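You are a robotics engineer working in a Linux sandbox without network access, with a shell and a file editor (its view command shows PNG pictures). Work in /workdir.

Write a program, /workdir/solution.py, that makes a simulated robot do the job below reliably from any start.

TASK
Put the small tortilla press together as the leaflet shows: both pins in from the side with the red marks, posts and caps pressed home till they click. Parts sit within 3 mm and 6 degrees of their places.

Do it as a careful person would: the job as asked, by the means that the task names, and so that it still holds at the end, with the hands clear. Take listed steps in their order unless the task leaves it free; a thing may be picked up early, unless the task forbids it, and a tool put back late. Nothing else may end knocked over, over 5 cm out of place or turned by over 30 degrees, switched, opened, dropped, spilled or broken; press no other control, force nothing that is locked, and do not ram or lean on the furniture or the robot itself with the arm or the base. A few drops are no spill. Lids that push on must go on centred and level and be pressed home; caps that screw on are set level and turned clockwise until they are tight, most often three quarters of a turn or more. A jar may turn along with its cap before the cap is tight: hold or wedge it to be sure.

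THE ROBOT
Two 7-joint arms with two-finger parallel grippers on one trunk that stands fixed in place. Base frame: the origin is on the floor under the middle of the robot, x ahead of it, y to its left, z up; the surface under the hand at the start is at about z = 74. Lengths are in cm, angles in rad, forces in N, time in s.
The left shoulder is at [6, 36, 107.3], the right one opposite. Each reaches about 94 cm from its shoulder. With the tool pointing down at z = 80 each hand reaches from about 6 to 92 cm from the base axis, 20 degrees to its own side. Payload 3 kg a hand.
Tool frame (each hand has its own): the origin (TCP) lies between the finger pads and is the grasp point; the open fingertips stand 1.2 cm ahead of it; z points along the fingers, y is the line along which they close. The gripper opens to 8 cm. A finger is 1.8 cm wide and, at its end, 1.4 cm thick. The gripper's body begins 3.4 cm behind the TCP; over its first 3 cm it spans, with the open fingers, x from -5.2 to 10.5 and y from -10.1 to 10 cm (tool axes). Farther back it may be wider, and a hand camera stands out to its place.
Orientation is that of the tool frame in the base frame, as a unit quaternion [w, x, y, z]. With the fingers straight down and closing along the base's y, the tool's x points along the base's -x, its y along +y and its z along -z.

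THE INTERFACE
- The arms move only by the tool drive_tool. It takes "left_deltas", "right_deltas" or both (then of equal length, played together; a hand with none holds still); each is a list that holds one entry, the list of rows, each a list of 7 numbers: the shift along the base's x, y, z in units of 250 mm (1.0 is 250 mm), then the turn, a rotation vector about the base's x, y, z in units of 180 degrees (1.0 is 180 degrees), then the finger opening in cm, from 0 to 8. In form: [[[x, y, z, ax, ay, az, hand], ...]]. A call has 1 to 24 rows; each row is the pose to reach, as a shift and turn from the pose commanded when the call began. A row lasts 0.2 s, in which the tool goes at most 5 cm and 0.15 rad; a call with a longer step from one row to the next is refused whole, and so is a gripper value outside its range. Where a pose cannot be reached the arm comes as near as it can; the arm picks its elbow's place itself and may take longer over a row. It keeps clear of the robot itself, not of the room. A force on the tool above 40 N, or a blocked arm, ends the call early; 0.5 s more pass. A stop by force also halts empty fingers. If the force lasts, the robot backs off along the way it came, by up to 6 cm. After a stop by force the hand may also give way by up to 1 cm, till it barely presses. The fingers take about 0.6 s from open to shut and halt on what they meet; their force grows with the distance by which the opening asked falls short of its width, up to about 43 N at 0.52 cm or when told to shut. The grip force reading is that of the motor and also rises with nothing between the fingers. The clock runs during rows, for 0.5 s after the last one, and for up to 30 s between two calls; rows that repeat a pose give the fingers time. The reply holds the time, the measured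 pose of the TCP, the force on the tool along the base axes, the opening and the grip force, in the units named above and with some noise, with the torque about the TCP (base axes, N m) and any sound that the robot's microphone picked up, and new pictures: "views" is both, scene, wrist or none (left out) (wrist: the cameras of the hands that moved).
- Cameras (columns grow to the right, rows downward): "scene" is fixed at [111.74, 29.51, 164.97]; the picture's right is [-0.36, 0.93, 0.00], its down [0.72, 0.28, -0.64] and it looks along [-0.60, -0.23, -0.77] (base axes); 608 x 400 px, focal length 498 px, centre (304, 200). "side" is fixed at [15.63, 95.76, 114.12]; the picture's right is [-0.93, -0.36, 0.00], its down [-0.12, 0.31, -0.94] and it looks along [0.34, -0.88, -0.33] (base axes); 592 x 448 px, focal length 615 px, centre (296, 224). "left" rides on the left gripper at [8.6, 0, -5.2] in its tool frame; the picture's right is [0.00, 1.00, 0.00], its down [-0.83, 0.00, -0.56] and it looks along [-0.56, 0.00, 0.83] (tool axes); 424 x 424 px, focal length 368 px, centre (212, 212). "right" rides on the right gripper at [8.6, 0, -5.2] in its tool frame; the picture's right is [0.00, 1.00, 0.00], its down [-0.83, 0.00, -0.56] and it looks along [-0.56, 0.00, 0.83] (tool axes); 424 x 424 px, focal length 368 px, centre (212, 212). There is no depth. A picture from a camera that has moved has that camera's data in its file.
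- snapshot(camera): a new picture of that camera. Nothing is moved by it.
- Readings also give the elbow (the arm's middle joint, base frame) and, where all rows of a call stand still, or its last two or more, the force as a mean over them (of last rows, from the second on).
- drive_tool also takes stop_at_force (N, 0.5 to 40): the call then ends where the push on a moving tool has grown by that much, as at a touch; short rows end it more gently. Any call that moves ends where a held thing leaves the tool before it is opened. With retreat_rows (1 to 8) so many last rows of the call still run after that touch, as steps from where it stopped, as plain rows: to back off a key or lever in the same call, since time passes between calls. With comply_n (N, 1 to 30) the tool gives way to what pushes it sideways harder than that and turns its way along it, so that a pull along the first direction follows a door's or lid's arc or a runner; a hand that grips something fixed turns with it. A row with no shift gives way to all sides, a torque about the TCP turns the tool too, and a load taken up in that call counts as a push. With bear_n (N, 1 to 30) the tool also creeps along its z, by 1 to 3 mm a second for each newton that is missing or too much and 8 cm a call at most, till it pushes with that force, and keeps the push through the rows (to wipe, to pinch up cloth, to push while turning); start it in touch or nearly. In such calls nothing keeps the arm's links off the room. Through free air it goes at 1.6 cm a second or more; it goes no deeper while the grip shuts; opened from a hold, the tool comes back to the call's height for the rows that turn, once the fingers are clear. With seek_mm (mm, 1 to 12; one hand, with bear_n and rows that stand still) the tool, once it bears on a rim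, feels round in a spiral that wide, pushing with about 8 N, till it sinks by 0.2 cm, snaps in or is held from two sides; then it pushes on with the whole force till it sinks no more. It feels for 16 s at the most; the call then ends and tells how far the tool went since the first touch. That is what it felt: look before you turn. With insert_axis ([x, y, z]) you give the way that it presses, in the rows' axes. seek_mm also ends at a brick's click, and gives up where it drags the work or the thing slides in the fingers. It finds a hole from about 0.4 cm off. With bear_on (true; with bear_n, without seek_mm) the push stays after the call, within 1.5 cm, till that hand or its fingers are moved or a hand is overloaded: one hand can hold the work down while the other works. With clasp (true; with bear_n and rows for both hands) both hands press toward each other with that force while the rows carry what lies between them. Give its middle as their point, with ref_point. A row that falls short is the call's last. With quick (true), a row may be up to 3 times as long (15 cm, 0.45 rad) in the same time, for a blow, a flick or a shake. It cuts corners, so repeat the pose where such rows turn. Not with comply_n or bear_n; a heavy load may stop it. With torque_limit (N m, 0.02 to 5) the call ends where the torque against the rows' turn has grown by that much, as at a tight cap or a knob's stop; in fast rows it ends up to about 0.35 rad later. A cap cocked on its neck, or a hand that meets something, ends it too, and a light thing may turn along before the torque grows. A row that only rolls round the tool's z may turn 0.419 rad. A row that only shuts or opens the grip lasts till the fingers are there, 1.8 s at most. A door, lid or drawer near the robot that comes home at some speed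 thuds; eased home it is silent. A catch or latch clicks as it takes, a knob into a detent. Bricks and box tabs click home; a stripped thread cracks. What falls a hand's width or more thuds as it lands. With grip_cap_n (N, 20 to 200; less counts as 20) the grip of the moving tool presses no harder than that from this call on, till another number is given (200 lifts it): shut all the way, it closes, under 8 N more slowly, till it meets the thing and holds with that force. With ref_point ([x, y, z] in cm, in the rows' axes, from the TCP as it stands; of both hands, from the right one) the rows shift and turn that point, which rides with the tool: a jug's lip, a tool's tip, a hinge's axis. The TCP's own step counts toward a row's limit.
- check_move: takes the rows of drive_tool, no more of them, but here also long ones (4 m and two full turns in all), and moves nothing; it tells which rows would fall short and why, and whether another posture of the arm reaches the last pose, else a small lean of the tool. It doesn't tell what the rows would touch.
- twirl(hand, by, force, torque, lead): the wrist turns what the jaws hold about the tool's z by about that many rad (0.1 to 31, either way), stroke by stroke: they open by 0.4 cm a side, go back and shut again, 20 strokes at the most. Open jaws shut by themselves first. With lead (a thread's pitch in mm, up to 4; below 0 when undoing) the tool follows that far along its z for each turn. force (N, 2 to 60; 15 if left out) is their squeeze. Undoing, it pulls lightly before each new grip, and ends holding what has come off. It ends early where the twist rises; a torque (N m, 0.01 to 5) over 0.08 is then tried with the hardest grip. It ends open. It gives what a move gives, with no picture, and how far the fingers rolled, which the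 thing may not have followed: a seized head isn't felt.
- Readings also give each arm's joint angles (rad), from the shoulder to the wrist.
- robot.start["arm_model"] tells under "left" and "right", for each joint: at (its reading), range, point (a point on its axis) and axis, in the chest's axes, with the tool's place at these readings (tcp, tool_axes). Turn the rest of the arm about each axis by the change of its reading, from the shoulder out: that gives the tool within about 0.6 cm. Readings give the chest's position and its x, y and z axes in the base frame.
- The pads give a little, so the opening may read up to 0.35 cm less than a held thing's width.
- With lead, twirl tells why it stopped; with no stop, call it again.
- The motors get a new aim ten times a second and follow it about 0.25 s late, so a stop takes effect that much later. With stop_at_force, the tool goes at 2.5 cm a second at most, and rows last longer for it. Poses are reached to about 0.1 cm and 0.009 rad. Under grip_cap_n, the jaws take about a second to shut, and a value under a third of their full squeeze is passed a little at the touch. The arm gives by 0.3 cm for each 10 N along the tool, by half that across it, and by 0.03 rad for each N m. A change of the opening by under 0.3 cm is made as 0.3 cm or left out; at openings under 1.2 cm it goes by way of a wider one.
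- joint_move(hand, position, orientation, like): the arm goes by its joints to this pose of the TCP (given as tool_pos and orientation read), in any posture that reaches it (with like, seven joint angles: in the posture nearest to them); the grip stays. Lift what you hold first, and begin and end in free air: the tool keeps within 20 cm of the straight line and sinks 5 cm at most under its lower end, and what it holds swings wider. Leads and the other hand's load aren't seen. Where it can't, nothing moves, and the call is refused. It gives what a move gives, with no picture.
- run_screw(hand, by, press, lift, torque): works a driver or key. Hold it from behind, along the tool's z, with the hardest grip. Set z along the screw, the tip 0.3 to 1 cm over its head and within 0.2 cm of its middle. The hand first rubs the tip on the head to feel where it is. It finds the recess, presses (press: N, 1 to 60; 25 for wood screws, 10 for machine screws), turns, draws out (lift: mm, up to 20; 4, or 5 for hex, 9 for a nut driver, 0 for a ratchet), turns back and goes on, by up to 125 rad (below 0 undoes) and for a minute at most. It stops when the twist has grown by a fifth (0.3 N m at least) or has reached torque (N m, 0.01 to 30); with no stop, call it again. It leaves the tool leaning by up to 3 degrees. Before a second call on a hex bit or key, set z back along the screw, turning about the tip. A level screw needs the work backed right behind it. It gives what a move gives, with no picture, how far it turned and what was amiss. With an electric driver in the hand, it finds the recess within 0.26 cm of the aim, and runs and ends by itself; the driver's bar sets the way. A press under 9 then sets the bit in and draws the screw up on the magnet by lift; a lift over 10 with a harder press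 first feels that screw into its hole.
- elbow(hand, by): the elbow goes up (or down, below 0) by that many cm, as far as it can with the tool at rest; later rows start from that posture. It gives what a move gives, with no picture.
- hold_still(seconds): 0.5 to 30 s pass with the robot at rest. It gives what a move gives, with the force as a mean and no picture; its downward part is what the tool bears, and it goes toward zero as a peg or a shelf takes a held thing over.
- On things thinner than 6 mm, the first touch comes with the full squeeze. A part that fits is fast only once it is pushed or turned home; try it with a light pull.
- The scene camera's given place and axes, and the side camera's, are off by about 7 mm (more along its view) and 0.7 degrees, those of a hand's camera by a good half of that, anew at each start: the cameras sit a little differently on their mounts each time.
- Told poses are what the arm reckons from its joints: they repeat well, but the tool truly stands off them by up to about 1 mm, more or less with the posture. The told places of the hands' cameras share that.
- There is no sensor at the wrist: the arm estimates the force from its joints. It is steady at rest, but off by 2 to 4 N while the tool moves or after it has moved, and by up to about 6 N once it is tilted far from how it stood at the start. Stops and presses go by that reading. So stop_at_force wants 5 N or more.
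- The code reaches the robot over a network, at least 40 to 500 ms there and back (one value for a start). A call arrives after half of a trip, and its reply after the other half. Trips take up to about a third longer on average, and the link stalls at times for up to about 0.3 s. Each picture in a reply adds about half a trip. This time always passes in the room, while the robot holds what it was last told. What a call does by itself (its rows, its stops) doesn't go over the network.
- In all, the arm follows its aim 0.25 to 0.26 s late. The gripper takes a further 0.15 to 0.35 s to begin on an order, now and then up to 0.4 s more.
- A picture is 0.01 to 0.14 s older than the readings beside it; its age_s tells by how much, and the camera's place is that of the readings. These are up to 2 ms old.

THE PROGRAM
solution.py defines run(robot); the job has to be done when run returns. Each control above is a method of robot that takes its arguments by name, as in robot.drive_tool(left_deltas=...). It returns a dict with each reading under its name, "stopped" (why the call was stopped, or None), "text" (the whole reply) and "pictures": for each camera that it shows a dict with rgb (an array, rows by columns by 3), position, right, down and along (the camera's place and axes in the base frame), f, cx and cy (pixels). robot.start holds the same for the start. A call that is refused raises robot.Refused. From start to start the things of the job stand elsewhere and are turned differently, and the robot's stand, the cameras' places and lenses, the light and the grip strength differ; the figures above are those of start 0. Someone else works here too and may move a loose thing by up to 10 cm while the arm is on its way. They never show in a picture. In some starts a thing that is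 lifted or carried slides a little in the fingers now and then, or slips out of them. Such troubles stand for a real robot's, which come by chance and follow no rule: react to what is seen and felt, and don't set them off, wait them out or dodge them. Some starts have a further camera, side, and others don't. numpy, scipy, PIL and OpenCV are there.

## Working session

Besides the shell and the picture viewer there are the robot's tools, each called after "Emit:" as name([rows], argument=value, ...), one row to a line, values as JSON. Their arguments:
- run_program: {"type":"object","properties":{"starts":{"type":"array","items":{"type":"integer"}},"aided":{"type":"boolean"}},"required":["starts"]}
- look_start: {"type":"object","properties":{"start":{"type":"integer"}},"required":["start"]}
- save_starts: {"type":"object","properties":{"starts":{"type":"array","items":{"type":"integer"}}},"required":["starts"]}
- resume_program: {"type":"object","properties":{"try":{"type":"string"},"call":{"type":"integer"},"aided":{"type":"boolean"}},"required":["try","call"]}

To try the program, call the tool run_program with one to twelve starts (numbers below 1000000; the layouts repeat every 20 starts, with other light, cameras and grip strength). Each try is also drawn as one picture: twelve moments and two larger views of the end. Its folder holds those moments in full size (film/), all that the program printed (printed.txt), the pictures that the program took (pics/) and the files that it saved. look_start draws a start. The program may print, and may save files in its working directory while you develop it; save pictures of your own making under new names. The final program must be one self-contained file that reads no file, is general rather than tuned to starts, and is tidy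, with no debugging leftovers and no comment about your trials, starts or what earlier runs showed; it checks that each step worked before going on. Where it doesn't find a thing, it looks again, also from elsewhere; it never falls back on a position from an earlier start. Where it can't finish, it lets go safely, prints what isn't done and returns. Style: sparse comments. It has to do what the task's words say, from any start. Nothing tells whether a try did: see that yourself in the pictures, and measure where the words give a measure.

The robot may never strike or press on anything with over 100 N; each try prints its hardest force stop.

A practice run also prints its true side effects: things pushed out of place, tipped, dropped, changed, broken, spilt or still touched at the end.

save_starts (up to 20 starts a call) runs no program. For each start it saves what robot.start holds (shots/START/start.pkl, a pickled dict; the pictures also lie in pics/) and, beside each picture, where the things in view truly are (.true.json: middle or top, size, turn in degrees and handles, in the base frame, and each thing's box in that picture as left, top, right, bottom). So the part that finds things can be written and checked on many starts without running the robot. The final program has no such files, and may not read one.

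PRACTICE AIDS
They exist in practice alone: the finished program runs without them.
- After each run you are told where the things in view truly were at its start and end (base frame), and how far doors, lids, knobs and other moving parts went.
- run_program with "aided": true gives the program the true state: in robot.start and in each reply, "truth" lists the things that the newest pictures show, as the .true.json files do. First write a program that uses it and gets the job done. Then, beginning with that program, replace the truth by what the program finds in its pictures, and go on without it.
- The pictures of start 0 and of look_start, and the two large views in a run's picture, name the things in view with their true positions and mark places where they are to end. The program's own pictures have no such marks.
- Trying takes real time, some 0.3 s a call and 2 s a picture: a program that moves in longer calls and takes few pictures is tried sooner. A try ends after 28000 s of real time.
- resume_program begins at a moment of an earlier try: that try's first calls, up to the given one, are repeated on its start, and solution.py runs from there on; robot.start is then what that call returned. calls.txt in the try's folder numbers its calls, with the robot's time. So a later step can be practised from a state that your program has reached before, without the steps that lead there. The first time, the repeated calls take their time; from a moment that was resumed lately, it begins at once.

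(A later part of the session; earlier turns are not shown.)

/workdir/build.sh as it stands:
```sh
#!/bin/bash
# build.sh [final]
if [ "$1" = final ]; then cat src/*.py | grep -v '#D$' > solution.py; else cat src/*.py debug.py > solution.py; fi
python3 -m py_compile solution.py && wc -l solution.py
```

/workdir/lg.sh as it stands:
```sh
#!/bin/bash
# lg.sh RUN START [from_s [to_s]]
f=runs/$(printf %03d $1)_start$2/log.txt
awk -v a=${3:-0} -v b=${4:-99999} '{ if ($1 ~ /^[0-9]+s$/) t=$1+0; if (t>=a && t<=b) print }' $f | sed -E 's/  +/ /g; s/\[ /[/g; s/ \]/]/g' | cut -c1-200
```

```bash
cd /workdir && ./lg.sh 28 8; ./lg.sh 24 9 690 760; python3 resume.py 24 9 748
```

```text
795s study short pin 2 63 0.02 0.02 0.02 
795s find short pin @[48.31 -6.86 75.9] 89 0.66 0.27 23 ERR [0.03 0.04 -0.04] tilt 94
795s take short pin right 1.15 4.40 0.68 1.80 
812s unwind right [-0.09 -0.46 -0.43 2.61 -0.23 0.97 -0.35] 
819s refit short pin @[48.32 -6.85 75.9] 89 0.61 0.57 ERR [0.03 0.05 -0.04] tilt 94
824s gripped short pin 0.57 0.68 
840s study short pin 2 1 0.07 0.09 0.08 
844s see base @[50.81 15.23 77.92] -90 0.55 0.57 0.03 ERR [0.01 0.03 0.02] tilt 0
844s refit lever @[53.67 15.31 82.68] -90 0.80 0.83 ERR [0.07 0.11 0.08] tilt 0
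844s checked lever -0.04 0.06 0.10 1.53 
844s held short pin @[41.94 6.03 82.66] 90 0.57 54 [0.05 -0.05 -0.00 | 0.0 -0.8 -0.1] ERR [0.04 0.03 0.07] tilt 90
844s goal short pin [6.47 -9.80 7.40 | 0.0 0.0 180.0] 
852s probe short pin 0 0.00 0.00 1.24 0.40 -0.10 -1.50 
858s pin in short pin -0.01 0.04 0.01 
872s home short pin True -0.03 0 
885s study short pin's cap 2 65 0.02 0.02 0.03 
885s find short pin's cap @[51.65 34.09 76.4] -91 0.57 0.54 23 ERR [-0.05 0.09 -0.] tilt 90
885s face short pin's cap 0 -0.18 
885s take short pin's cap left 0.38 0.47 1.70 0.80 
892s refit short pin's cap @[51.64 34.09 76.39] -91 0.64 0.76 ERR [-0.06 0.09 -0.01] tilt 90
900s cap touch short pin's cap True 0.98 0.16 
902s gripped short pin's cap 1.70 1.70 
916s study short pin's cap 2 0 0.05 0.08 0.07 
921s see base @[50.83 15.26 77.92] -90 0.58 0.59 0.02 ERR [0.03 0.06 0.02] tilt 0
921s held short pin's cap @[41.85 21.65 83.65] -90 0.63 2 [0.06 0.07 -0.03 | -0.0 0.1 -0.1] ERR [0.05 0.15 0.05] tilt 91
921s goal short pin's cap [-4.23 -9.80 7.40 | 0.0 0.0 0.0] 
930s home short pin True 0.05 22 
938s cap on short pin's cap 0.00 0.00 0.83 
953s press short pin's cap True 15.00 5 
958s head short pin's cap [5.89 -9.69 7.92] 
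970s unwind left [-0.1 -0.46 -0.41 2.61 -0.23 0.97 -0.35] 
>> missing []
706s study long pin 2 80 0.02 0.02 0.02 
706s find long pin @[60.92 -10.94 75.85] 90 0.43 0.29 23 ERR [0.12 -0.04 -0.08] tilt 93
706s refit short pin @[58.57 -16.12 76.26] 90 0.09 0.12 ERR [7.17 -0.02 0.05] tilt 90
724s study short pin 2 66 0.02 0.02 0.02 
724s find short pin @[51.43 -16.16 76.21] 90 0.56 0.16 23 ERR [0.03 -0.06 0.01] tilt 90
>> Trouble: there is no way to take the long pin.
748s study long pin 2 66 0.01 0.02 0.02 
748s find long pin @[60.95 -10.94 75.97] 90 0.46 0.19 23 ERR [0.15 -0.04 0.05] tilt 93
748s take long pin right 0.92 2.12 1.72 1.80 
757s refit long pin @[60.96 -10.93 75.98] 90 0.53 0.54 ERR [0.16 -0.03 0.06] tilt 93
>> Trouble: the fingers met something on their way to the long pin.
1897 solution.py
try 024_start9 call 285 time 747.9
```

Emit:
resume_program(try="024_start9", call=285, aided=true)

```text
start 9: the program ran to its end; ended at 1250 s after 261 calls; force stops 0; side effects: none; picture: runs/029_start9/film.png
truly, at the start (base frame, cm): press base middle [55.6, 12.3, 77.7], turned -90.0 degrees; press lid middle [56.5, 45.6, 76.9], turned -89.0 degrees; press lever middle [70.6, -2.2, 76.6], turned 6.0 degrees; long hinge pin middle [58.4, -13.8, 76.2], turned -180.0 degrees; short lever pin middle [51.4, -15.5, 76.2], turned -180.0 degrees; press post middle [45.3, 26.3, 79.2], turned -90.0 degrees; press post middle [45.4, -1.7, 79.2], turned -90.0 degrees; pin cap middle [58.4, 31.3, 76.4], turned 0.0 degrees; pin cap middle [51.4, 31.3, 76.4], turned 0.0 degrees; grey work board middle [56.4, 12.3, 75.1], turned -90.0 degrees; tortilla press leaflet middle [86.5, 9.2, 87.3], turned -91.0 degrees
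truly, at the end (base frame, cm): press base middle [55.5, 12.4, 77.7], turned -90.0 degrees; press lid middle [57.8, 12.5, 79.7], turned -91.0 degrees; press lever middle [58.3, 12.4, 82.6], turned -90.0 degrees; long hinge pin middle [65.3, 12.2, 79.0], turned 180.0 degrees; short lever pin middle [46.5, 12.3, 82.6], turned 180.0 degrees; press post middle [46.5, 14.5, 80.3], turned -91.0 degrees; press post middle [46.5, 10.3, 80.3], turned -90.0 degrees; pin cap middle [65.3, 18.4, 79.0], turned 0.0 degrees; pin cap middle [46.5, 16.5, 82.6], turned 0.0 degrees
missing []
```

```bash
cd /workdir && ./lg.sh 29 9 0 1030; ./build.sh; cp -r src old/src_029
```

```text
763s study long pin 2 80 0.01 0.02 0.02 
763s find long pin @[60.9 -10.93 75.91] 90 0.64 0.31 23 ERR [0.1 -0.03 -0.02] tilt 93
763s take long pin right 1.13 2.88 0.68 1.80 
775s refit long pin @[60.89 -10.94 75.91] 90 0.54 0.40 ERR [0.09 -0.04 -0.02] tilt 93
781s gripped long pin 0.56 0.68 
797s study long pin 2 0 0.04 0.08 0.07 
801s see base @[55.57 12.29 78.] -90 0.49 0.63 0.13 ERR [0.07 -0.01 0.1] tilt 0
801s refit lid @[57.8 12.45 80.14] -91 0.67 0.70 ERR [0.03 0.05 0.16] tilt 0
801s checked lid -0.02 0.04 0.08 1.01 
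801s held long pin @[65.23 -0.89 79.26] 90 0.63 2 [0.05 0.04 -0.13 | -0.0 -0.4 -0.1] ERR [0.04 -0.09 0.17] tilt 90
801s goal long pin [8.50 9.00 3.80 | 0.0 0.0 180.0] 
808s probe long pin 0 0.00 0.00 1.31 -3.00 -1.60 -0.40 
821s pin in long pin 0.02 0.01 0.06 
837s home long pin True -0.01 0 
852s study long pin's cap 2 77 0.02 0.02 0.03 
852s find long pin's cap @[58.42 31.35 76.5] -90 0.74 0.53 23 ERR [0.02 0.05 0.1] tilt 90
852s face long pin's cap 0 -0.19 
852s take long pin's cap left 1.60 0.42 1.70 0.80 
858s refit long pin's cap @[58.41 31.35 76.49] -90 0.77 0.82 ERR [0.01 0.05 0.09] tilt 90
867s cap touch long pin's cap True 1.03 0.16 
870s gripped long pin's cap 1.68 1.70 
886s study long pin's cap 2 1 0.04 0.07 0.05 
898s unwind right [-0.07 -0.46 -0.45 2.61 -0.23 0.96 -0.35] 
898s see base @[55.51 12.27 77.97] -90 0.55 0.58 0.06 ERR [0.01 -0.03 0.07] tilt 0
898s held long pin's cap @[65.28 20.61 80.16] -89 0.57 54 [-0.07 -0.01 0.03 | 0.0 0.0 -0.1] ERR [-0.02 -0.09 0.16] tilt 90
898s goal long pin's cap [-6.20 9.00 3.80 | -38.0 0.0 0.0] 
911s home long pin True -0.10 0 
918s cap on long pin's cap 0.00 0.00 0.41 
925s cap on long pin's cap 0.00 0.15 -0.18 
934s cap on long pin's cap -0.00 -0.15 0.05 
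940s cap on long pin's cap -0.13 -0.08 0.81 
960s press long pin's cap True 17.70 7 
967s head long pin's cap [7.39 9.07 4.46] 
983s study lever 2 41 0.02 0.04 0.03 
983s find lever @[70.35 -2.26 76.37] 6 1.02 0.72 31 ERR [0.05 0.04 0.07] tilt 0
983s face lever 0.42 -0.37 
983s take lever right 1.55 10.17 2.20 1.80 
995s refit lever @[70.34 -2.26 76.36] 6 0.87 0.87 ERR [0.04 0.04 0.06] tilt 0
1002s gripped lever 2.17 2.20 
 check left fall short: row 3 (row 3: the arm would meet the other arm; short by 14.8 cm and 0.07 rad; no clear posture reaches the last pose 
 check left fall short: row 1, 2, 3 (row 1: the arm would meet the other arm; short by 3.1 cm and 0.297 rad; another posture of the arm reache
 check left fall short: row 1, 2, 3 (row 1: the arm would meet the other arm; short by 3.1 cm and 0.297 rad; another posture of the arm reache
 check left fall short: row 1, 2, 3, 4 (row 1: the arm would meet the other arm; short by 2.6 cm and 0.0 rad; another posture of the arm reach
 check left fall short: row 1, 2, 3, 4, 5 (row 1: the arm would meet the other arm; short by 10.6 cm and 0.0 rad; another posture of the arm r
 check left fall short: row 1, 2, 3, 4, 5, 6, 7 (row 1: the arm would meet the other arm; short by 9.2 cm and 0.0 rad; another posture of the 
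 check left fall short: row 1, 2, 3, 4, 5, 6, 7 (row 1: the arm would meet the other arm; short by 9.2 cm and 0.0 rad; another posture of the 
 check left fall short: row 1, 2, 3, 4, 5, 6, 7, 8, 9 (row 1: the arm would meet the other arm; short by 9.2 cm and 0.0 rad; another posture o
1023s study lever 2 1 0.07 0.06 0.06 
1027s see base @[55.52 12.31 78.01] -90 0.61 0.65 0.08 ERR [0.02 -0.09 0.11] tilt 0
1027s held lever @[58.19 12.27 86.24] -90 0.80 2 [0.10 -0.04 -0.25 | -0.5 0.1 -0.2] ERR [-0.01 -0.03 0.14] tilt 0
1027s goal lever [0.00 -9.80 7.40 | 0.0 0.0 0.0] 
1897 solution.py
```

Emit:
run_program(starts=[30,33,34,36,37,38,28,29,26,21], aided=true)

```text
start 30: the program ran to its end; ended at 811 s after 415 calls; force stops 1, the hardest at 40 N; side effects: none; picture: runs/030_start30/film.png
truly, at the start (base frame, cm): press base middle [48.4, 16.0, 77.7], turned -101.0 degrees; press lid middle [63.9, 51.9, 76.9], turned 158.0 degrees; press lever middle [67.8, 0.8, 76.7], turned -19.0 degrees; long hinge pin middle [57.8, -11.6, 76.2], turned 180.0 degrees; short lever pin middle [50.7, -13.3, 76.2], turned 180.0 degrees; press post middle [44.9, 28.6, 79.2], turned -90.0 degrees; press post middle [44.8, 0.6, 79.2], turned -90.0 degrees; pin cap middle [58.0, 33.6, 76.4], turned 0.0 degrees; pin cap middle [51.0, 33.6, 76.4], turned 0.0 degrees; grey work board middle [55.9, 14.6, 75.1], turned -90.0 degrees; tortilla press leaflet middle [86.4, 22.6, 87.3], turned -89.0 degrees
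truly, at the end (base frame, cm): press base middle [48.3, 16.2, 77.7], turned -101.0 degrees; press lid middle [50.6, 15.7, 79.7], turned -101.0 degrees; press lever middle [51.1, 15.6, 82.6], turned -102.0 degrees; long hinge pin middle [58.0, 14.2, 79.0], turned 169.0 degrees; short lever pin middle [39.5, 17.8, 82.6], turned 169.0 degrees; press post middle [39.9, 20.0, 80.3], turned -101.0 degrees; press post middle [39.1, 15.9, 80.3], turned -101.0 degrees; pin cap middle [59.2, 20.2, 79.0], turned -11.0 degrees; pin cap middle [40.3, 21.9, 82.6], turned -11.0 degrees
The press is together.

start 33: the program ran to its end; ended at 1899 s after 1245 calls; force stops 1, the hardest at 40 N; side effects: none; picture: runs/030_start33/film.png
truly, at the start (base frame, cm): press base middle [41.7, 1.1, 77.7], turned -89.0 degrees; press lid middle [39.4, 37.6, 76.9], turned 178.0 degrees; press lever middle [53.9, -25.2, 76.9], turned -179.0 degrees; long hinge pin middle [44.8, -25.0, 76.2], turned -179.0 degrees; short lever pin middle [37.9, -26.8, 76.2], turned -179.0 degrees; press post middle [31.3, 15.0, 79.2], turned -89.0 degrees; press post middle [31.7, -13.0, 79.2], turned -89.0 degrees; pin cap middle [44.3, 20.2, 76.4], turned 1.0 degrees; pin cap middle [37.3, 20.1, 76.4], turned 1.0 degrees; grey work board middle [42.5, 1.2, 75.1], turned -89.0 degrees; tortilla press leaflet middle [72.6, -1.3, 87.3], turned -89.0 degrees
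truly, at the end (base frame, cm): press base middle [38.8, 1.4, 77.7], turned -89.0 degrees; press lid middle [41.1, 1.5, 79.7], turned -88.0 degrees; press lever middle [41.6, 1.6, 82.6], turned -89.0 degrees; long hinge pin middle [48.6, 1.5, 79.0], turned -179.0 degrees; short lever pin middle [29.8, 1.2, 82.6], turned -179.0 degrees; press post middle [29.8, 3.4, 80.3], turned -89.0 degrees; press post middle [29.9, -0.8, 80.3], turned -89.0 degrees; pin cap middle [48.5, 7.7, 79.0], turned 1.0 degrees; pin cap middle [54.3, 17.2, 76.1], turned -44.0 degrees
Trouble: the short pin's cap does not go onto its pin.
Trouble: the short pin's cap does not go onto its pin.
Trouble: the short pin's cap does not go onto its pin.
Trouble: the short pin's cap does not go onto its pin.
Trouble: the short pin's cap does not go onto its pin.
Trouble: the short pin's cap does not go onto its pin.
Trouble: the short pin's cap does not go onto its pin.
Trouble: the short pin's cap does not go onto its pin.
Trouble: the short pin's cap does not go onto its pin.
Not done: short pin's cap.

start 34: the program ran to its end; ended at 888 s after 452 calls; force stops 0; side effects: none; picture: runs/030_start34/film.png
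truly, at the start (base frame, cm): press base middle [46.7, 7.2, 77.7], turned -92.0 degrees; press lid middle [62.1, 39.8, 76.9], turned -79.0 degrees; press lever middle [54.1, -21.3, 76.3], turned -179.0 degrees; long hinge pin middle [48.7, -19.0, 76.2], turned 178.0 degrees; short lever pin middle [41.7, -20.5, 76.2], turned 178.0 degrees; press post middle [36.9, 21.5, 79.2], turned -92.0 degrees; press post middle [36.1, -6.5, 79.2], turned -92.0 degrees; pin cap middle [50.1, 26.1, 76.4], turned -2.0 degrees; pin cap middle [43.1, 26.3, 76.4], turned -2.0 degrees; tortilla press leaflet middle [77.2, 6.2, 87.3], turned -90.0 degrees; grey work board middle [47.5, 7.2, 75.1], turned -92.0 degrees
truly, at the end (base frame, cm): press base middle [45.9, 7.4, 77.7], turned -91.0 degrees; press lid middle [48.2, 7.3, 79.7], turned -91.0 degrees; press lever middle [48.7, 7.3, 82.6], turned -91.0 degrees; long hinge pin middle [55.8, 7.1, 79.0], turned 179.0 degrees; short lever pin middle [36.9, 7.4, 82.6], turned 179.0 degrees; press post middle [37.0, 9.6, 80.3], turned -90.0 degrees; press post middle [36.9, 5.4, 80.3], turned -91.0 degrees; pin cap middle [55.9, 13.3, 79.0], turned -1.0 degrees; pin cap middle [37.0, 11.6, 82.6], turned -1.0 degrees
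The press is together.

start 36: the program ran to its end; ended at 877 s after 482 calls; force stops 0; side effects: none; picture: runs/030_start36/film.png
truly, at the start (base frame, cm): press base middle [46.5, 7.4, 77.7], turned -90.0 degrees; press lid middle [46.0, 47.0, 76.9], turned 12.0 degrees; press lever middle [57.9, -19.7, 76.9], turned 8.0 degrees; long hinge pin middle [49.4, -18.7, 76.2], turned -180.0 degrees; short lever pin middle [42.4, -20.5, 76.2], turned -180.0 degrees; press post middle [36.2, 21.3, 79.2], turned -90.0 degrees; press post middle [36.3, -6.7, 79.2], turned -90.0 degrees; pin cap middle [49.2, 26.4, 76.4], turned 0.0 degrees; pin cap middle [42.2, 26.4, 76.4], turned 0.0 degrees; grey work board middle [47.3, 7.4, 75.1], turned -90.0 degrees; tortilla press leaflet middle [76.5, 20.6, 87.3], turned -87.0 degrees
truly, at the end (base frame, cm): press base middle [42.6, 7.3, 77.7], turned -98.0 degrees; press lid middle [44.8, 6.9, 79.7], turned -98.0 degrees; press lever middle [45.3, 6.8, 82.6], turned -99.0 degrees; long hinge pin middle [52.2, 5.7, 79.0], turned 172.0 degrees; short lever pin middle [33.6, 8.5, 82.6], turned 172.0 degrees; press post middle [34.0, 10.6, 80.3], turned -98.0 degrees; press post middle [33.4, 6.5, 80.3], turned -98.0 degrees; pin cap middle [53.1, 11.8, 79.0], turned -8.0 degrees; pin cap middle [34.2, 12.6, 82.6], turned -8.0 degrees
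Trouble: the lid slipped out of the left hand.
The press is together.

start 37: the program ran to its end; ended at 900 s after 465 calls; force stops 0; side effects: none; picture: runs/030_start37/film.png
truly, at the start (base frame, cm): press base middle [41.8, 12.2, 77.7], turned -90.0 degrees; press lid middle [46.1, 51.5, 76.9], turned -38.0 degrees; press lever middle [54.2, -17.9, 76.9], turned 160.0 degrees; long hinge pin middle [44.5, -14.0, 76.2], turned 180.0 degrees; short lever pin middle [37.5, -15.7, 76.2], turned 180.0 degrees; press post middle [31.6, 26.2, 79.2], turned -90.0 degrees; press post middle [31.6, -1.8, 79.2], turned -90.0 degrees; pin cap middle [44.7, 31.2, 76.4], turned 0.0 degrees; pin cap middle [37.7, 31.2, 76.4], turned 0.0 degrees; tortilla press leaflet middle [71.5, 14.5, 87.3], turned -90.0 degrees; grey work board middle [42.6, 12.2, 75.1], turned -90.0 degrees
truly, at the end (base frame, cm): press base middle [39.9, 10.2, 77.7], turned -91.0 degrees; press lid middle [42.2, 10.2, 79.7], turned -91.0 degrees; press lever middle [42.7, 10.3, 82.6], turned -91.0 degrees; long hinge pin middle [49.7, 10.0, 79.0], turned 179.0 degrees; short lever pin middle [30.8, 10.2, 82.6], turned 180.0 degrees; press post middle [30.9, 12.5, 80.3], turned -91.0 degrees; press post middle [30.9, 8.3, 80.3], turned -90.0 degrees; pin cap middle [49.8, 16.2, 79.0], turned -1.0 degrees; pin cap middle [30.9, 14.4, 82.6], turned 0.0 degrees
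Trouble: the long pin slipped out of the right hand.
The press is together.

start 38: the program ran to its end; ended at 1147 s after 643 calls; force stops 0; side effects: none; picture: runs/030_start38/film.png
truly, at the start (base frame, cm): press base middle [47.0, 4.0, 77.7], turned -89.0 degrees; press lid middle [52.0, 41.9, 76.9], turned -13.0 degrees; press lever middle [60.4, -19.6, 76.9], turned -173.0 degrees; long hinge pin middle [50.3, -22.1, 76.2], turned -179.0 degrees; short lever pin middle [43.4, -23.9, 76.2], turned -179.0 degrees; press post middle [36.5, 17.8, 79.2], turned -89.0 degrees; press post middle [37.1, -10.2, 79.2], turned -89.0 degrees; pin cap middle [49.4, 23.1, 76.4], turned 1.0 degrees; pin cap middle [42.4, 22.9, 76.4], turned 1.0 degrees; grey work board middle [47.8, 4.0, 75.1], turned -89.0 degrees; tortilla press leaflet middle [77.5, 15.1, 87.3], turned -90.0 degrees
truly, at the end (base frame, cm): press base middle [42.0, 5.8, 77.7], turned -88.0 degrees; press lid middle [44.3, 5.9, 79.7], turned -88.0 degrees; press lever middle [44.8, 6.0, 82.6], turned -89.0 degrees; long hinge pin middle [51.9, 6.0, 79.0], turned -178.0 degrees; short lever pin middle [33.1, 5.4, 82.6], turned -178.0 degrees; press post middle [33.0, 7.6, 80.3], turned 91.0 degrees; press post middle [33.1, 3.4, 80.3], turned -88.0 degrees; pin cap middle [51.7, 12.2, 79.0], turned 2.0 degrees; pin cap middle [33.0, 9.6, 82.6], turned 2.0 degrees
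Trouble: the first post slipped out of the left hand.
Trouble: the first post did not click home.
Trouble: the first post slipped out of the right hand.
Trouble: the left hand has no clear way.
The press is together.

start 28: the program ran to its end; ended at 1709 s after 814 calls; force stops 0; side effects: none; picture: runs/030_start28/film.png
truly, at the start (base frame, cm): press base middle [55.6, 15.0, 77.7], turned -91.0 degrees; press lid middle [65.0, 45.7, 76.9], turned -5.0 degrees; press lever middle [67.2, -11.6, 76.9], turned 179.0 degrees; long hinge pin middle [58.1, -11.2, 76.2], turned 180.0 degrees; short lever pin middle [51.1, -12.8, 76.2], turned 180.0 degrees; press post middle [45.5, 29.1, 79.2], turned -91.0 degrees; press post middle [45.3, 1.1, 79.2], turned -91.0 degrees; pin cap middle [58.7, 34.0, 76.4], turned -1.0 degrees; pin cap middle [51.7, 34.0, 76.4], turned -1.0 degrees; grey work board middle [56.4, 15.0, 75.1], turned -91.0 degrees; tortilla press leaflet middle [85.8, 4.8, 87.3], turned -91.0 degrees
truly, at the end (base frame, cm): press base middle [50.6, 15.0, 77.7], turned -90.0 degrees; press lid middle [52.9, 14.7, 79.7], turned -88.0 degrees; press lever middle [53.4, 15.2, 82.6], turned -89.0 degrees; long hinge pin middle [60.4, 14.9, 79.0], turned -179.0 degrees; short lever pin middle [41.7, 14.8, 82.6], turned -180.0 degrees; press post middle [41.6, 17.0, 80.3], turned -90.0 degrees; press post middle [41.6, 12.8, 80.3], turned -90.0 degrees; pin cap middle [60.3, 21.1, 79.0], turned 1.0 degrees; pin cap middle [41.6, 19.0, 82.6], turned 0.0 degrees
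Trouble: the fingers missed the long pin.
Trouble: the long pin's cap does not go onto its pin.
Trouble: the long pin is not home.
Trouble: the long pin is not home.
Trouble: the long pin is not home.
Trouble: the long pin is not home.
The press is together.

start 29: the program ran to its end; ended at 862 s after 505 calls; force stops 0; side effects: none; picture: runs/030_start29/film.png
truly, at the start (base frame, cm): press base middle [55.6, 12.3, 77.7], turned -90.0 degrees; press lid middle [56.5, 45.6, 76.9], turned -89.0 degrees; press lever middle [70.6, -2.2, 76.6], turned 6.0 degrees; long hinge pin middle [58.4, -13.8, 76.2], turned -180.0 degrees; short lever pin middle [51.4, -15.5, 76.2], turned -180.0 degrees; press post middle [45.3, 26.3, 79.2], turned -90.0 degrees; press post middle [45.4, -1.7, 79.2], turned -90.0 degrees; pin cap middle [58.4, 31.3, 76.4], turned 0.0 degrees; pin cap middle [51.4, 31.3, 76.4], turned 0.0 degrees; grey work board middle [56.4, 12.3, 75.1], turned -90.0 degrees
truly, at the end (base frame, cm): press base middle [55.6, 12.4, 77.7], turned -90.0 degrees; press lid middle [57.9, 12.4, 79.7], turned -90.0 degrees; press lever middle [58.4, 12.4, 82.6], turned -90.0 degrees; long hinge pin middle [65.4, 12.3, 79.0], turned -180.0 degrees; short lever pin middle [46.6, 12.3, 82.6], turned 0.0 degrees; press post middle [46.6, 14.5, 80.3], turned -90.0 degrees; press post middle [46.6, 10.3, 80.3], turned -90.0 degrees; pin cap middle [65.4, 18.5, 79.0], turned 0.0 degrees; pin cap middle [46.6, 16.5, 82.6], turned 0.0 degrees
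Trouble: the right hand has no clear way.
Trouble: the right hand has no clear way.
The press is together.

start 26: the program ran to its end; ended at 913 s after 427 calls; force stops 0; side effects: none; picture: runs/030_start26/film.png
truly, at the start (base frame, cm): press base middle [46.6, 13.8, 77.7], turned -92.0 degrees; press lid middle [55.3, 50.9, 76.9], turned 74.0 degrees; press lever middle [57.6, -13.0, 76.9], turned 178.0 degrees; long hinge pin middle [48.6, -12.4, 76.2], turned 178.0 degrees; short lever pin middle [41.5, -13.9, 76.2], turned 178.0 degrees; press post middle [36.8, 28.1, 79.2], turned -92.0 degrees; press post middle [36.0, 0.1, 79.2], turned -92.0 degrees; pin cap middle [50.0, 32.7, 76.4], turned -2.0 degrees; pin cap middle [43.0, 32.9, 76.4], turned -2.0 degrees; grey work board middle [47.4, 13.8, 75.1], turned -92.0 degrees; tortilla press leaflet middle [77.9, 10.1, 87.3], turned -90.0 degrees
truly, at the end (base frame, cm): press base middle [43.8, 13.9, 77.7], turned -92.0 degrees; press lid middle [46.1, 13.8, 79.7], turned -92.0 degrees; press lever middle [46.6, 13.8, 82.6], turned -92.0 degrees; long hinge pin middle [53.6, 13.5, 79.0], turned 178.0 degrees; short lever pin middle [34.8, 14.0, 82.6], turned 178.0 degrees; press post middle [34.8, 16.3, 80.3], turned -92.0 degrees; press post middle [34.7, 12.1, 80.3], turned -92.0 degrees; pin cap middle [53.8, 19.7, 79.0], turned -2.0 degrees; pin cap middle [34.9, 18.2, 82.6], turned -2.0 degrees
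The press is together.

start 21: the program ran to its end; ended at 822 s after 456 calls; force stops 0; side effects: none; picture: runs/030_start21/film.png
truly, at the start (base frame, cm): press base middle [47.0, 14.7, 77.7], turned -89.0 degrees; press lid middle [51.1, 51.8, 76.9], turned -3.0 degrees; press lever middle [59.6, -18.3, 76.7], turned -163.0 degrees; long hinge pin middle [50.4, -11.4, 76.2], turned -179.0 degrees; short lever pin middle [43.5, -13.3, 76.2], turned -179.0 degrees; press post middle [36.4, 28.4, 79.2], turned -89.0 degrees; press post middle [37.2, 0.4, 79.2], turned -89.0 degrees; pin cap middle [49.4, 33.8, 76.4], turned 1.0 degrees; pin cap middle [42.4, 33.6, 76.4], turned 1.0 degrees; grey work board middle [47.8, 14.7, 75.1], turned -89.0 degrees; tortilla press leaflet middle [77.3, 16.6, 87.3], turned -89.0 degrees
truly, at the end (base frame, cm): press base middle [44.9, 14.8, 77.7], turned -80.0 degrees; press lid middle [47.2, 15.2, 79.7], turned -80.0 degrees; press lever middle [47.7, 15.3, 82.6], turned -81.0 degrees; long hinge pin middle [54.6, 16.3, 79.0], turned -170.0 degrees; short lever pin middle [36.1, 13.2, 82.6], turned -170.0 degrees; press post middle [35.7, 15.4, 80.3], turned -80.0 degrees; press post middle [36.4, 11.2, 80.3], turned -80.0 degrees; pin cap middle [53.6, 22.4, 79.0], turned 10.0 degrees; pin cap middle [35.4, 17.3, 82.6], turned 10.0 degrees
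Trouble: the long pin slipped out of the right hand.
The press is together.
```

```bash
cd /workdir && ./lg.sh 30 33 620 1010 | grep -v '^ check' | cut -c1-170
```

```text
621s press long pin's cap True 17.13 6 
626s head long pin's cap [7.48 9.11 4.63] 
640s study lever 2 54 0.02 0.03 0.03 
640s find lever @[53.82 -25.15 76.89] -179 0.93 0.65 31 ERR [-0.08 0.05 -0.01] tilt 0
640s face lever 0.30 -0.39 
640s take lever right 0.58 0.77 2.20 1.80 
652s refit lever @[53.83 -25.15 76.89] -179 0.79 0.80 ERR [-0.07 0.05 -0.01] tilt 0
658s gripped lever 2.18 2.20 
681s study lever 2 1 0.07 0.03 0.05 
694s see base @[38.87 1.32 78.] -88 0.58 0.64 0.09 ERR [-0.03 0.02 0.1] tilt 0
694s held lever @[41.65 1.24 86.07] -88 0.74 2 [0.06 -0.02 -0.07 | -0.1 0.1 0.5] ERR [-0.05 -0.06 0.07] tilt 0
694s goal lever [0.00 -9.80 7.40 | 0.0 0.0 0.0] 
699s probe lever 0 0 0 1.27 0.70 0.70 0.10 
703s laid lever -0.02 -0.05 -0.03 
714s study lever 2 66 0.04 0.04 0.05 
714s see base @[38.82 1.26 77.96] -88 0.68 0.71 0.06 ERR [-0.08 -0.04 0.06] tilt 0
714s refit lever @[41.58 1.38 82.61] -88 0.86 0.92 ERR [-0.12 -0.02 0.01] tilt 0
714s checked lever 0.01 -0.06 -0.03 0.90 
727s study short pin 2 58 0.02 0.02 0.02 
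727s find short pin @[37.79 -27.37 76.15] 91 0.49 0.22 23 ERR [-0.12 0.03 -0.05] tilt 90
727s take short pin right 0.99 0.05 1.72 1.80 
736s refit short pin @[37.79 -27.37 76.16] 91 0.60 0.66 ERR [-0.12 0.03 -0.04] tilt 90
742s gripped short pin 1.66 1.72 
759s study short pin 2 2 0.06 0.06 0.07 
763s see base @[38.91 1.29 77.97] -88 0.68 0.68 0.02 ERR [0.01 -0.01 0.07] tilt 0
763s refit lever @[41.67 1.43 82.64] -88 0.90 0.91 ERR [-0.03 0.03 0.04] tilt 0
763s checked lever 0.00 -0.05 -0.02 1.73 
763s held short pin @[30.31 -8.09 82.79] 91 0.64 54 [-0.21 -0.13 -0.12 | 0.0 0.3 0.5] ERR [-0.01 0.11 0.09] tilt 90
763s goal short pin [3.92 -9.80 7.40 | 0.0 0.0 180.0] 
771s probe short pin 0 0.00 0.00 1.32 0.90 0.40 1.40 
781s pin in short pin 0.07 0.05 -0.02 
790s home short pin True 0.06 0 
804s study short pin's cap 2 55 0.03 0.02 0.03 
804s find short pin's cap @[37.3 20.2 76.39] -89 0.71 0.52 23 ERR [-0. 0.1 -0.01] tilt 90
804s face short pin's cap 0 -0.20 
804s take short pin's cap left 0.42 1.52 1.70 0.80 
811s refit short pin's cap @[37.31 20.2 76.4] -89 0.74 0.78 ERR [0.01 0.1 -0.] tilt 90
 ! 820s left [37.27 20.49 77.46] ['stopped in row 6 (left hand): the force on the tool passed its limit at 40 N (the readings are from after the stop); the commanded pose
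820s cap touch short pin's cap True 1.00 0.16 
822s gripped short pin's cap 1.68 1.70 
841s study short pin's cap 2 2 0.06 0.06 0.06 
845s see base @[38.82 1.26 77.95] -88 0.65 0.67 0.05 ERR [-0.08 -0.04 0.05] tilt 0
845s held short pin's cap @[29.67 7.31 83.69] -88 0.61 54 [-0.03 -0.03 0.05 | 0.0 -0.9 -0.0] ERR [-0.03 0.01 -0.01] tilt 91
845s goal short pin's cap [-4.23 -9.80 7.40 | 0.0 0.0 0.0] 
857s home short pin True 0.03 22 
860s cap on short pin's cap 0.00 0.00 -1.07 
864s cap on short pin's cap 0.00 0.15 -1.07 
868s cap on short pin's cap -0.00 -0.15 -1.07 
872s cap on short pin's cap -0.13 -0.08 -1.07 
876s cap on short pin's cap 0.13 0.07 -1.07 
880s cap on short pin's cap -0.13 0.07 -1.07 
884s cap on short pin's cap 0.13 -0.08 -1.07 
888s cap on short pin's cap 0.26 0.00 -1.07 
892s cap on short pin's cap -0.26 0.00 -1.06 
896s cap on short pin's cap -0.13 0.22 -1.06 
900s cap on short pin's cap 0.13 -0.22 -1.06 
904s cap on short pin's cap 0.13 0.22 -1.06 
908s cap on short pin's cap -0.13 -0.22 -1.06 
912s cap on short pin's cap 0.00 0.32 -1.06 
916s cap on short pin's cap -0.00 -0.32 -1.06 
920s cap on short pin's cap -0.27 -0.16 -1.06 
924s cap on short pin's cap 0.27 0.16 -1.06 
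928s cap on short pin's cap -0.27 0.16 -1.06 
932s cap on short pin's cap 0.27 -0.16 -1.06 
>> Trouble: the short pin's cap does not go onto its pin.
955s study short pin's cap 2 2 0.06 0.06 0.06 
958s see base @[38.79 1.29 77.95] -88 0.68 0.68 0.01 ERR [-0.11 -0.01 0.05] tilt 0
958s held short pin's cap @[29.55 7.28 83.7] -88 0.65 2 [0.01 -0.05 -0.05 | 0.0 0.1 -0.0] ERR [-0.05 -0.02 -0.] tilt 90
958s goal short pin's cap [-4.23 -9.80 7.40 | 0.0 0.0 0.0] 
969s home short pin True 0.02 22 
972s cap on short pin's cap 0.00 0.00 -1.05 
975s cap on short pin's cap 0.00 0.15 -1.05 
978s cap on short pin's cap -0.00 -0.15 -1.05 
981s cap on short pin's cap -0.13 -0.08 -1.05 
984s cap on short pin's cap 0.13 0.07 -1.05 
987s cap on short pin's cap -0.13 0.07 -1.05 
991s cap on short pin's cap 0.13 -0.08 -1.05 
994s cap on short pin's cap 0.26 0.00 -1.05 
997s cap on short pin's cap -0.26 0.00 -1.05 
1000s cap on short pin's cap -0.13 0.22 -1.05 
1003s cap on short pin's cap 0.13 -0.22 -1.05 
1007s cap on short pin's cap 0.13 0.22 -1.05 
1010s cap on short pin's cap -0.13 -0.22 -1.05 
```

```bash
cd /workdir && ./lg.sh 30 28 380 1420 | grep -v '^ check' | cut -c1-170
```

```text
381s laid lid 0.05 -0.02 0.10 
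397s study lid 2 66 0.02 0.03 0.03 
397s see base @[50.64 14.97 77.91] -90 0.46 0.63 0.22 ERR [-0.06 -0.13 0.01] tilt 0
397s refit lid @[52.79 14.94 79.99] -90 0.67 0.70 ERR [-0.08 0.04 0.01] tilt 0
397s checked lid -0.02 -0.05 -0.04 0.54 
406s unwind left [-0.09 -0.46 -0.44 2.62 -0.23 0.96 -0.35] 
419s study long pin 2 74 0.02 0.02 0.02 
419s find long pin @[58.09 -11.78 76.31] 89 0.54 0.27 23 ERR [-0.01 0.02 0.11] tilt 90
419s take long pin right 0.80 0.04 1.72 1.80 
429s refit long pin @[58.09 -11.78 76.31] 89 0.44 0.20 ERR [-0.11 5.72 0.11] tilt 89
435s gripped long pin 0.61 1.72 
>> Trouble: the fingers missed the long pin.
457s study long pin 2 74 0.02 0.02 0.02 
457s find long pin @[58.03 -17.56 76.24] 89 0.55 0.37 23 ERR [-0.06 -0.06 0.05] tilt 89
474s study long pin 2 75 0.02 0.02 0.02 
474s find long pin @[58.03 -17.6 76.15] 89 0.49 0.27 23 ERR [-0.06 -0.1 -0.05] tilt 89
474s take long pin right 1.00 0.14 1.72 1.80 
485s refit long pin @[58.04 -17.6 76.15] 89 0.50 0.50 ERR [-0.05 -0.1 -0.05] tilt 89
492s gripped long pin 1.70 1.72 
511s study long pin 2 7 0.04 0.04 0.05 
522s unwind left [-0.09 -0.46 -0.43 2.61 -0.23 0.96 -0.35] 
522s see base @[50.67 14.96 77.9] -90 0.59 0.61 0.02 ERR [-0.03 -0.14 -0.] tilt 0
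522s refit lid @[52.84 14.89 79.92] -90 0.70 0.69 ERR [-0.03 -0.01 -0.06] tilt 0
522s checked lid 0.02 -0.02 -0.00 0.73 
522s held long pin @[60.33 1.8 78.99] 90 0.58 54 [-0.09 0.08 0.04 | -0.0 -0.1 -0.5] ERR [-0.07 0. -0.01] tilt 90
522s goal long pin [9.20 9.00 3.80 | 0.0 0.0 180.0] 
530s probe long pin 0 0.00 0.00 1.27 -0.80 -0.30 -0.40 
542s pin in long pin 0.05 -0.04 -0.03 
562s home long pin True -0.04 0 
578s study long pin's cap 2 60 0.02 0.02 0.03 
578s find long pin's cap @[58.6 33.93 76.35] -91 0.73 0.56 23 ERR [-0.1 -0.07 -0.05] tilt 90
578s face long pin's cap 0 -0.18 
578s take long pin's cap left 0.98 0.24 1.70 0.80 
585s refit long pin's cap @[58.6 33.93 76.34] -91 0.71 0.74 ERR [-0.1 -0.07 -0.06] tilt 90
594s cap touch long pin's cap True 0.89 0.17 
597s gripped long pin's cap 1.66 1.70 
614s study long pin's cap 2 0 0.05 0.07 0.05 
625s unwind right [0.11 -0.52 -0.62 2.61 -0.35 0.99 -0.26] 
625s see base @[50.66 15.02 77.92] -90 0.53 0.57 0.09 ERR [-0.14 -0.08 0.02] tilt 0
625s held long pin's cap @[60.48 23.66 79.98] -90 0.57 54 [0.21 -0.01 0.01 | 0.0 0.6 -0.1] ERR [-0.02 0.16 -0.02] tilt 90
625s goal long pin's cap [-6.20 9.00 3.80 | 0.0 0.0 0.0] 
638s home long pin True -0.04 0 
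646s cap on long pin's cap 0.00 0.00 -0.12 
653s cap on long pin's cap 0.00 0.15 -0.25 
662s cap on long pin's cap -0.00 -0.15 -0.05 
668s cap on long pin's cap -0.13 -0.08 -0.12 
676s cap on long pin's cap 0.13 0.07 -0.09 
683s cap on long pin's cap -0.13 0.07 -0.30 
690s cap on long pin's cap 0.13 -0.08 -0.25 
698s cap on long pin's cap 0.26 0.00 -0.25 
705s cap on long pin's cap -0.26 0.00 -0.26 
712s cap on long pin's cap -0.13 0.22 -0.25 
719s cap on long pin's cap 0.13 -0.22 -0.27 
727s cap on long pin's cap 0.13 0.22 -0.25 
735s cap on long pin's cap -0.13 -0.22 -0.09 
741s cap on long pin's cap 0.00 0.32 -0.24 
748s cap on long pin's cap -0.00 -0.32 -0.26 
756s cap on long pin's cap -0.27 -0.16 -0.07 
763s cap on long pin's cap 0.27 0.16 -0.26 
770s cap on long pin's cap -0.27 0.16 -0.26 
778s cap on long pin's cap 0.27 -0.16 -0.23 
>> Trouble: the long pin's cap does not go onto its pin.
800s study long pin's cap 2 0 0.05 0.07 0.06 
811s unwind right [0.11 -0.51 -0.62 2.6 -0.34 1. -0.27] 
811s see base @[50.65 14.68 78.07] -90 0.25 0.46 0.32 ERR [0.05 -0.22 0.17] tilt 0
811s held long pin's cap @[60.46 23.31 79.94] -90 0.51 54 [-0.14 0.02 0.06 | -0.0 -0.1 0.1] ERR [-0.04 -0.09 -0.06] tilt 91
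811s goal long pin's cap [-6.20 9.00 3.80 | -34.0 0.0 0.0] 
825s home long pin False -0.34 0 
>> Trouble: the long pin is not home.
834s set down long pin's cap @[60.49 26.98 76.16] -136 [60.49 26.98 76.16 | -0.0 -0.1 -135.6] 0.92 ERR [-0.01 3.58 -3.84] tilt 91
862s study long pin 2 30 0.04 0.02 0.06 
862s find long pin @[60.4 14.18 79.12] 91 0.55 0.01 23 ERR [-0.01 -0.12 0.12] tilt 90
862s see base @[50.61 14.74 78.07] -89 0.43 0.58 0.05 ERR [0.01 -0.16 0.17] tilt 0
874s home long pin True -0.08 0 
892s study long pin's cap 2 65 0.02 0.02 0.02 
892s find long pin's cap @[60.52 26.85 76.06] 44 0.58 0.57 23 ERR [-0.08 -0.05 -0.04] tilt 90
892s face long pin's cap -0.17 0.30 
892s take long pin's cap left 1.38 1.16 1.70 0.80 
906s unwind left [-0.11 -0.46 -0.41 2.61 -0.22 0.97 -0.35] 
912s refit long pin's cap @[60.55 26.88 76.02] -136 0.62 0.75 ERR [-0.05 -0.02 -0.08] tilt 90
924s cap touch long pin's cap True -0.09 0.83 
926s gripped long pin's cap 1.70 1.70 
944s study long pin's cap 2 4 0.04 0.07 0.05 
956s unwind right [0.1 -0.5 -0.61 2.6 -0.34 1. -0.26] 
956s see base @[50.63 14.61 78.08] -90 0.33 0.41 0.11 ERR [0.03 -0.39 0.18] tilt 0
956s held long pin's cap @[60.22 23.14 80.06] -89 0.51 54 [-0.12 0.03 0.13 | -0.0 -0.1 -0.1] ERR [-0.08 -0.16 -0.14] tilt 90
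956s goal long pin's cap [-6.20 9.00 3.80 | -34.0 0.0 0.0] 
969s home long pin False -0.42 0 
>> Trouble: the long pin is not home.
977s set down long pin's cap @[64.53 30.94 76.16] -136 [64.53 30.94 76.16 | -0.0 -0.1 -135.6] 0.05 ERR [4.23 7.64 -4.04] tilt 90
1006s study long pin 2 30 0.04 0.02 0.06 
1006s find long pin @[60.43 14.21 79.13] 91 0.53 0.01 23 ERR [0.02 -0.09 0.13] tilt 90
1006s see base @[50.62 14.76 78.08] -89 0.36 0.56 0.11 ERR [0.02 -0.24 0.18] tilt 0
1017s home long pin True -0.03 0 
1032s study long pin's cap 2 64 0.02 0.02 0.02 
1032s find long pin's cap @[64.6 31.02 76.03] 45 0.74 0.73 23 ERR [-0. -0.08 -0.07] tilt 90
1032s face long pin's cap -0.19 0.30 
1032s take long pin's cap left 0.99 0.52 1.70 0.80 
1039s refit long pin's cap @[64.61 31.03 76.03] -136 0.69 0.71 ERR [0.01 -0.07 -0.07] tilt 90
1051s cap touch long pin's cap True -0.14 0.89 
1053s gripped long pin's cap 1.70 1.70 
1070s study long pin's cap 2 4 0.04 0.07 0.05 
1081s unwind right [0.1 -0.51 -0.62 2.6 -0.34 1. -0.26] 
1081s see base @[50.64 14.63 78.07] -90 0.34 0.44 0.09 ERR [0.04 -0.37 0.17] tilt 0
1081s held long pin's cap @[60.35 23.16 80.05] -89 0.48 54 [-0.12 0.02 -0.02 | -0.0 0.2 0.1] ERR [-0.05 -0.14 -0.15] tilt 91
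1081s goal long pin's cap [-6.20 9.00 3.80 | -38.0 0.0 0.0] 
1092s home long pin False -0.37 0 
>> Trouble: the long pin is not home.
1100s set down long pin's cap @[48.61 39.1 76.15] -136 [48.61 39.10 76.15 | -0.0 -0.1 -135.6] 0.33 ERR [-2.99 5.1 -0.25] tilt 90
1130s study long pin 2 30 0.04 0.02 0.06 
1130s find long pin @[60.41 14.22 79.11] 91 0.55 0.01 23 ERR [0.01 -0.08 0.11] tilt 90
1130s see base @[50.6 14.76 78.09] -89 0.41 0.59 0.10 ERR [-0. -0.24 0.19] tilt 0
1141s home long pin True -0.04 0 
1157s study long pin's cap 2 69 0.02 0.02 0.03 
1157s find long pin's cap @[48.64 39.21 76.06] 44 0.66 0.56 23 ERR [-0.06 -0.09 -0.04] tilt 90
1157s face long pin's cap -0.19 0 
1157s refit short pin's cap @[51.56 33.87 76.35] 89 0.52 0.66 ERR [-0.04 -0.13 -0.05] tilt 90
1157s take long pin's cap left 1.85 0.82 1.70 0.80 
1168s unwind left [-0.09 -0.46 -0.43 2.62 -0.23 0.96 -0.36] 
1173s refit long pin's cap @[48.69 39.28 76.06] -136 0.58 0.69 ERR [-0.01 -0.02 -0.04] tilt 90
1184s cap touch long pin's cap True -0.11 0.89 
1187s gripped long pin's cap 1.70 1.70 
1206s study long pin's cap 2 4 0.04 0.06 0.05 
1216s unwind right [0.1 -0.51 -0.62 2.6 -0.35 1. -0.25] 
1216s see base @[50.62 14.57 78.08] -90 0.32 0.43 0.14 ERR [0.02 -0.43 0.18] tilt 0
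1216s held long pin's cap @[60.25 23.11 80.07] -88 0.46 54 [-0.14 0.00 0.06 | -0.0 -0.2 -0.1] ERR [-0.05 -0.09 -0.13] tilt 91
1216s goal long pin's cap [-6.20 9.00 3.80 | -34.0 0.0 0.0] 
1232s home long pin False -0.43 12 
>> Trouble: the long pin is not home.
1238s set down long pin's cap @[68.49 26.9 76.16] -1 [68.49 26.90 76.16 | -0.1 0.0 -0.6] 0.59 ERR [8.19 3.7 -4.04] tilt 91
1268s study long pin 2 30 0.04 0.02 0.06 
1268s find long pin @[60.44 14.19 79.12] 91 0.56 0.03 23 ERR [0.03 -0.11 0.11] tilt 90
1268s see base @[50.62 14.72 78.07] -89 0.40 0.56 0.11 ERR [0.02 -0.28 0.17] tilt 0
1279s home long pin True -0.04 0 
1298s study long pin's cap 2 58 0.02 0.02 0.03 
1298s find long pin's cap @[68.43 26.89 76.] -1 0.67 0.63 23 ERR [-0.07 -0.01 -0.1] tilt 90
1298s face long pin's cap 0.30 -0.16 
1298s take long pin's cap left 1.43 0.33 1.70 0.80 
1308s refit long pin's cap @[68.43 26.9 76.01] -1 0.70 0.73 ERR [-0.07 0. -0.09] tilt 90
1318s cap touch long pin's cap True -0.10 0.84 
1321s gripped long pin's cap 1.70 1.70 
1342s study long pin's cap 2 3 0.05 0.08 0.06 
1350s unwind right [0.11 -0.52 -0.62 2.61 -0.35 0.99 -0.26] 
1350s see base @[50.59 14.65 78.07] -89 0.49 0.52 0.07 ERR [-0.01 -0.35 0.17] tilt 0
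1350s held long pin's cap @[60.3 23.22 80.12] -89 0.53 54 [-0.04 0.01 0.00 | 0.0 0.5 0.2] ERR [-0. -0.08 -0.08] tilt 90
1350s goal long pin's cap [-6.20 9.00 3.80 | -34.0 0.0 0.0] 
1366s home long pin True -0.25 12 
1376s cap on long pin's cap 0.00 0.00 0.69 
1398s press long pin's cap True 22.82 8 
1405s head long pin's cap [7.47 9.07 4.57] 
```

```bash
cd /workdir && ls runs/030_start28 runs/030_start28/film | head -40; awk '$2>624 && $2<665' runs/030_start28/calls.txt | cut -c1-260; echo; awk '$2>845 && $2<866' runs/030_start33/calls.txt | cut -c1-260; ./lg.sh 30 33 822 870
```

```text
runs/030_start28:
calls.txt
film
film.png
log.txt
looks.pkl
pics
printed.txt
solution.py

runs/030_start28/film:
00_0s.png
01_42s.png
02_122s.png
03_173s.png
04_281s.png
05_392s.png
06_619s.png
07_849s.png
08_1047s.png
09_1230s.png
10_1516s.png
11_1709s.png
282 625.0 s joint_move
283 628.2 s check_move
284 633.1 s drive_tool
285 633.4 s check_move
286 638.5 s drive_tool
287 640.1 s drive_tool
288 641.6 s drive_tool
289 643.5 s drive_tool
290 645.5 s drive_tool
291 646.5 s drive_tool
292 647.5 s drive_tool
293 648.6 s drive_tool
294 651.3 s drive_tool
295 653.4 s drive_tool
296 654.4 s drive_tool
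297 655.4 s drive_tool
298 656.4 s drive_tool
299 659.7 s drive_tool
300 661.5 s drive_tool
301 662.5 s drive_tool
302 663.5 s drive_tool

446 845.2 s drive_tool
447 847.8 s check_move
448 851.8 s drive_tool
449 851.9 s check_move
450 856.9 s drive_tool
451 857.7 s drive_tool
452 858.7 s drive_tool
453 860.3 s drive_tool
454 861.1 s drive_tool
455 861.9 s drive_tool
456 862.7 s drive_tool
457 864.3 s drive_tool
458 865.1 s drive_tool
459 865.9 s drive_tool
822s gripped short pin's cap 1.68 1.70 
841s study short pin's cap 2 2 0.06 0.06 0.06 
845s see base @[38.82 1.26 77.95] -88 0.65 0.67 0.05 ERR [-0.08 -0.04 0.05] tilt 0
845s held short pin's cap @[29.67 7.31 83.69] -88 0.61 54 [-0.03 -0.03 0.05 | 0.0 -0.9 -0.0] ERR [-0.03 0.01 -0.01] tilt 91
845s goal short pin's cap [-4.23 -9.80 7.40 | 0.0 0.0 0.0] 
857s home short pin True 0.03 22 
860s cap on short pin's cap 0.00 0.00 -1.07 
864s cap on short pin's cap 0.00 0.15 -1.07 
868s cap on short pin's cap -0.00 -0.15 -1.07 
```

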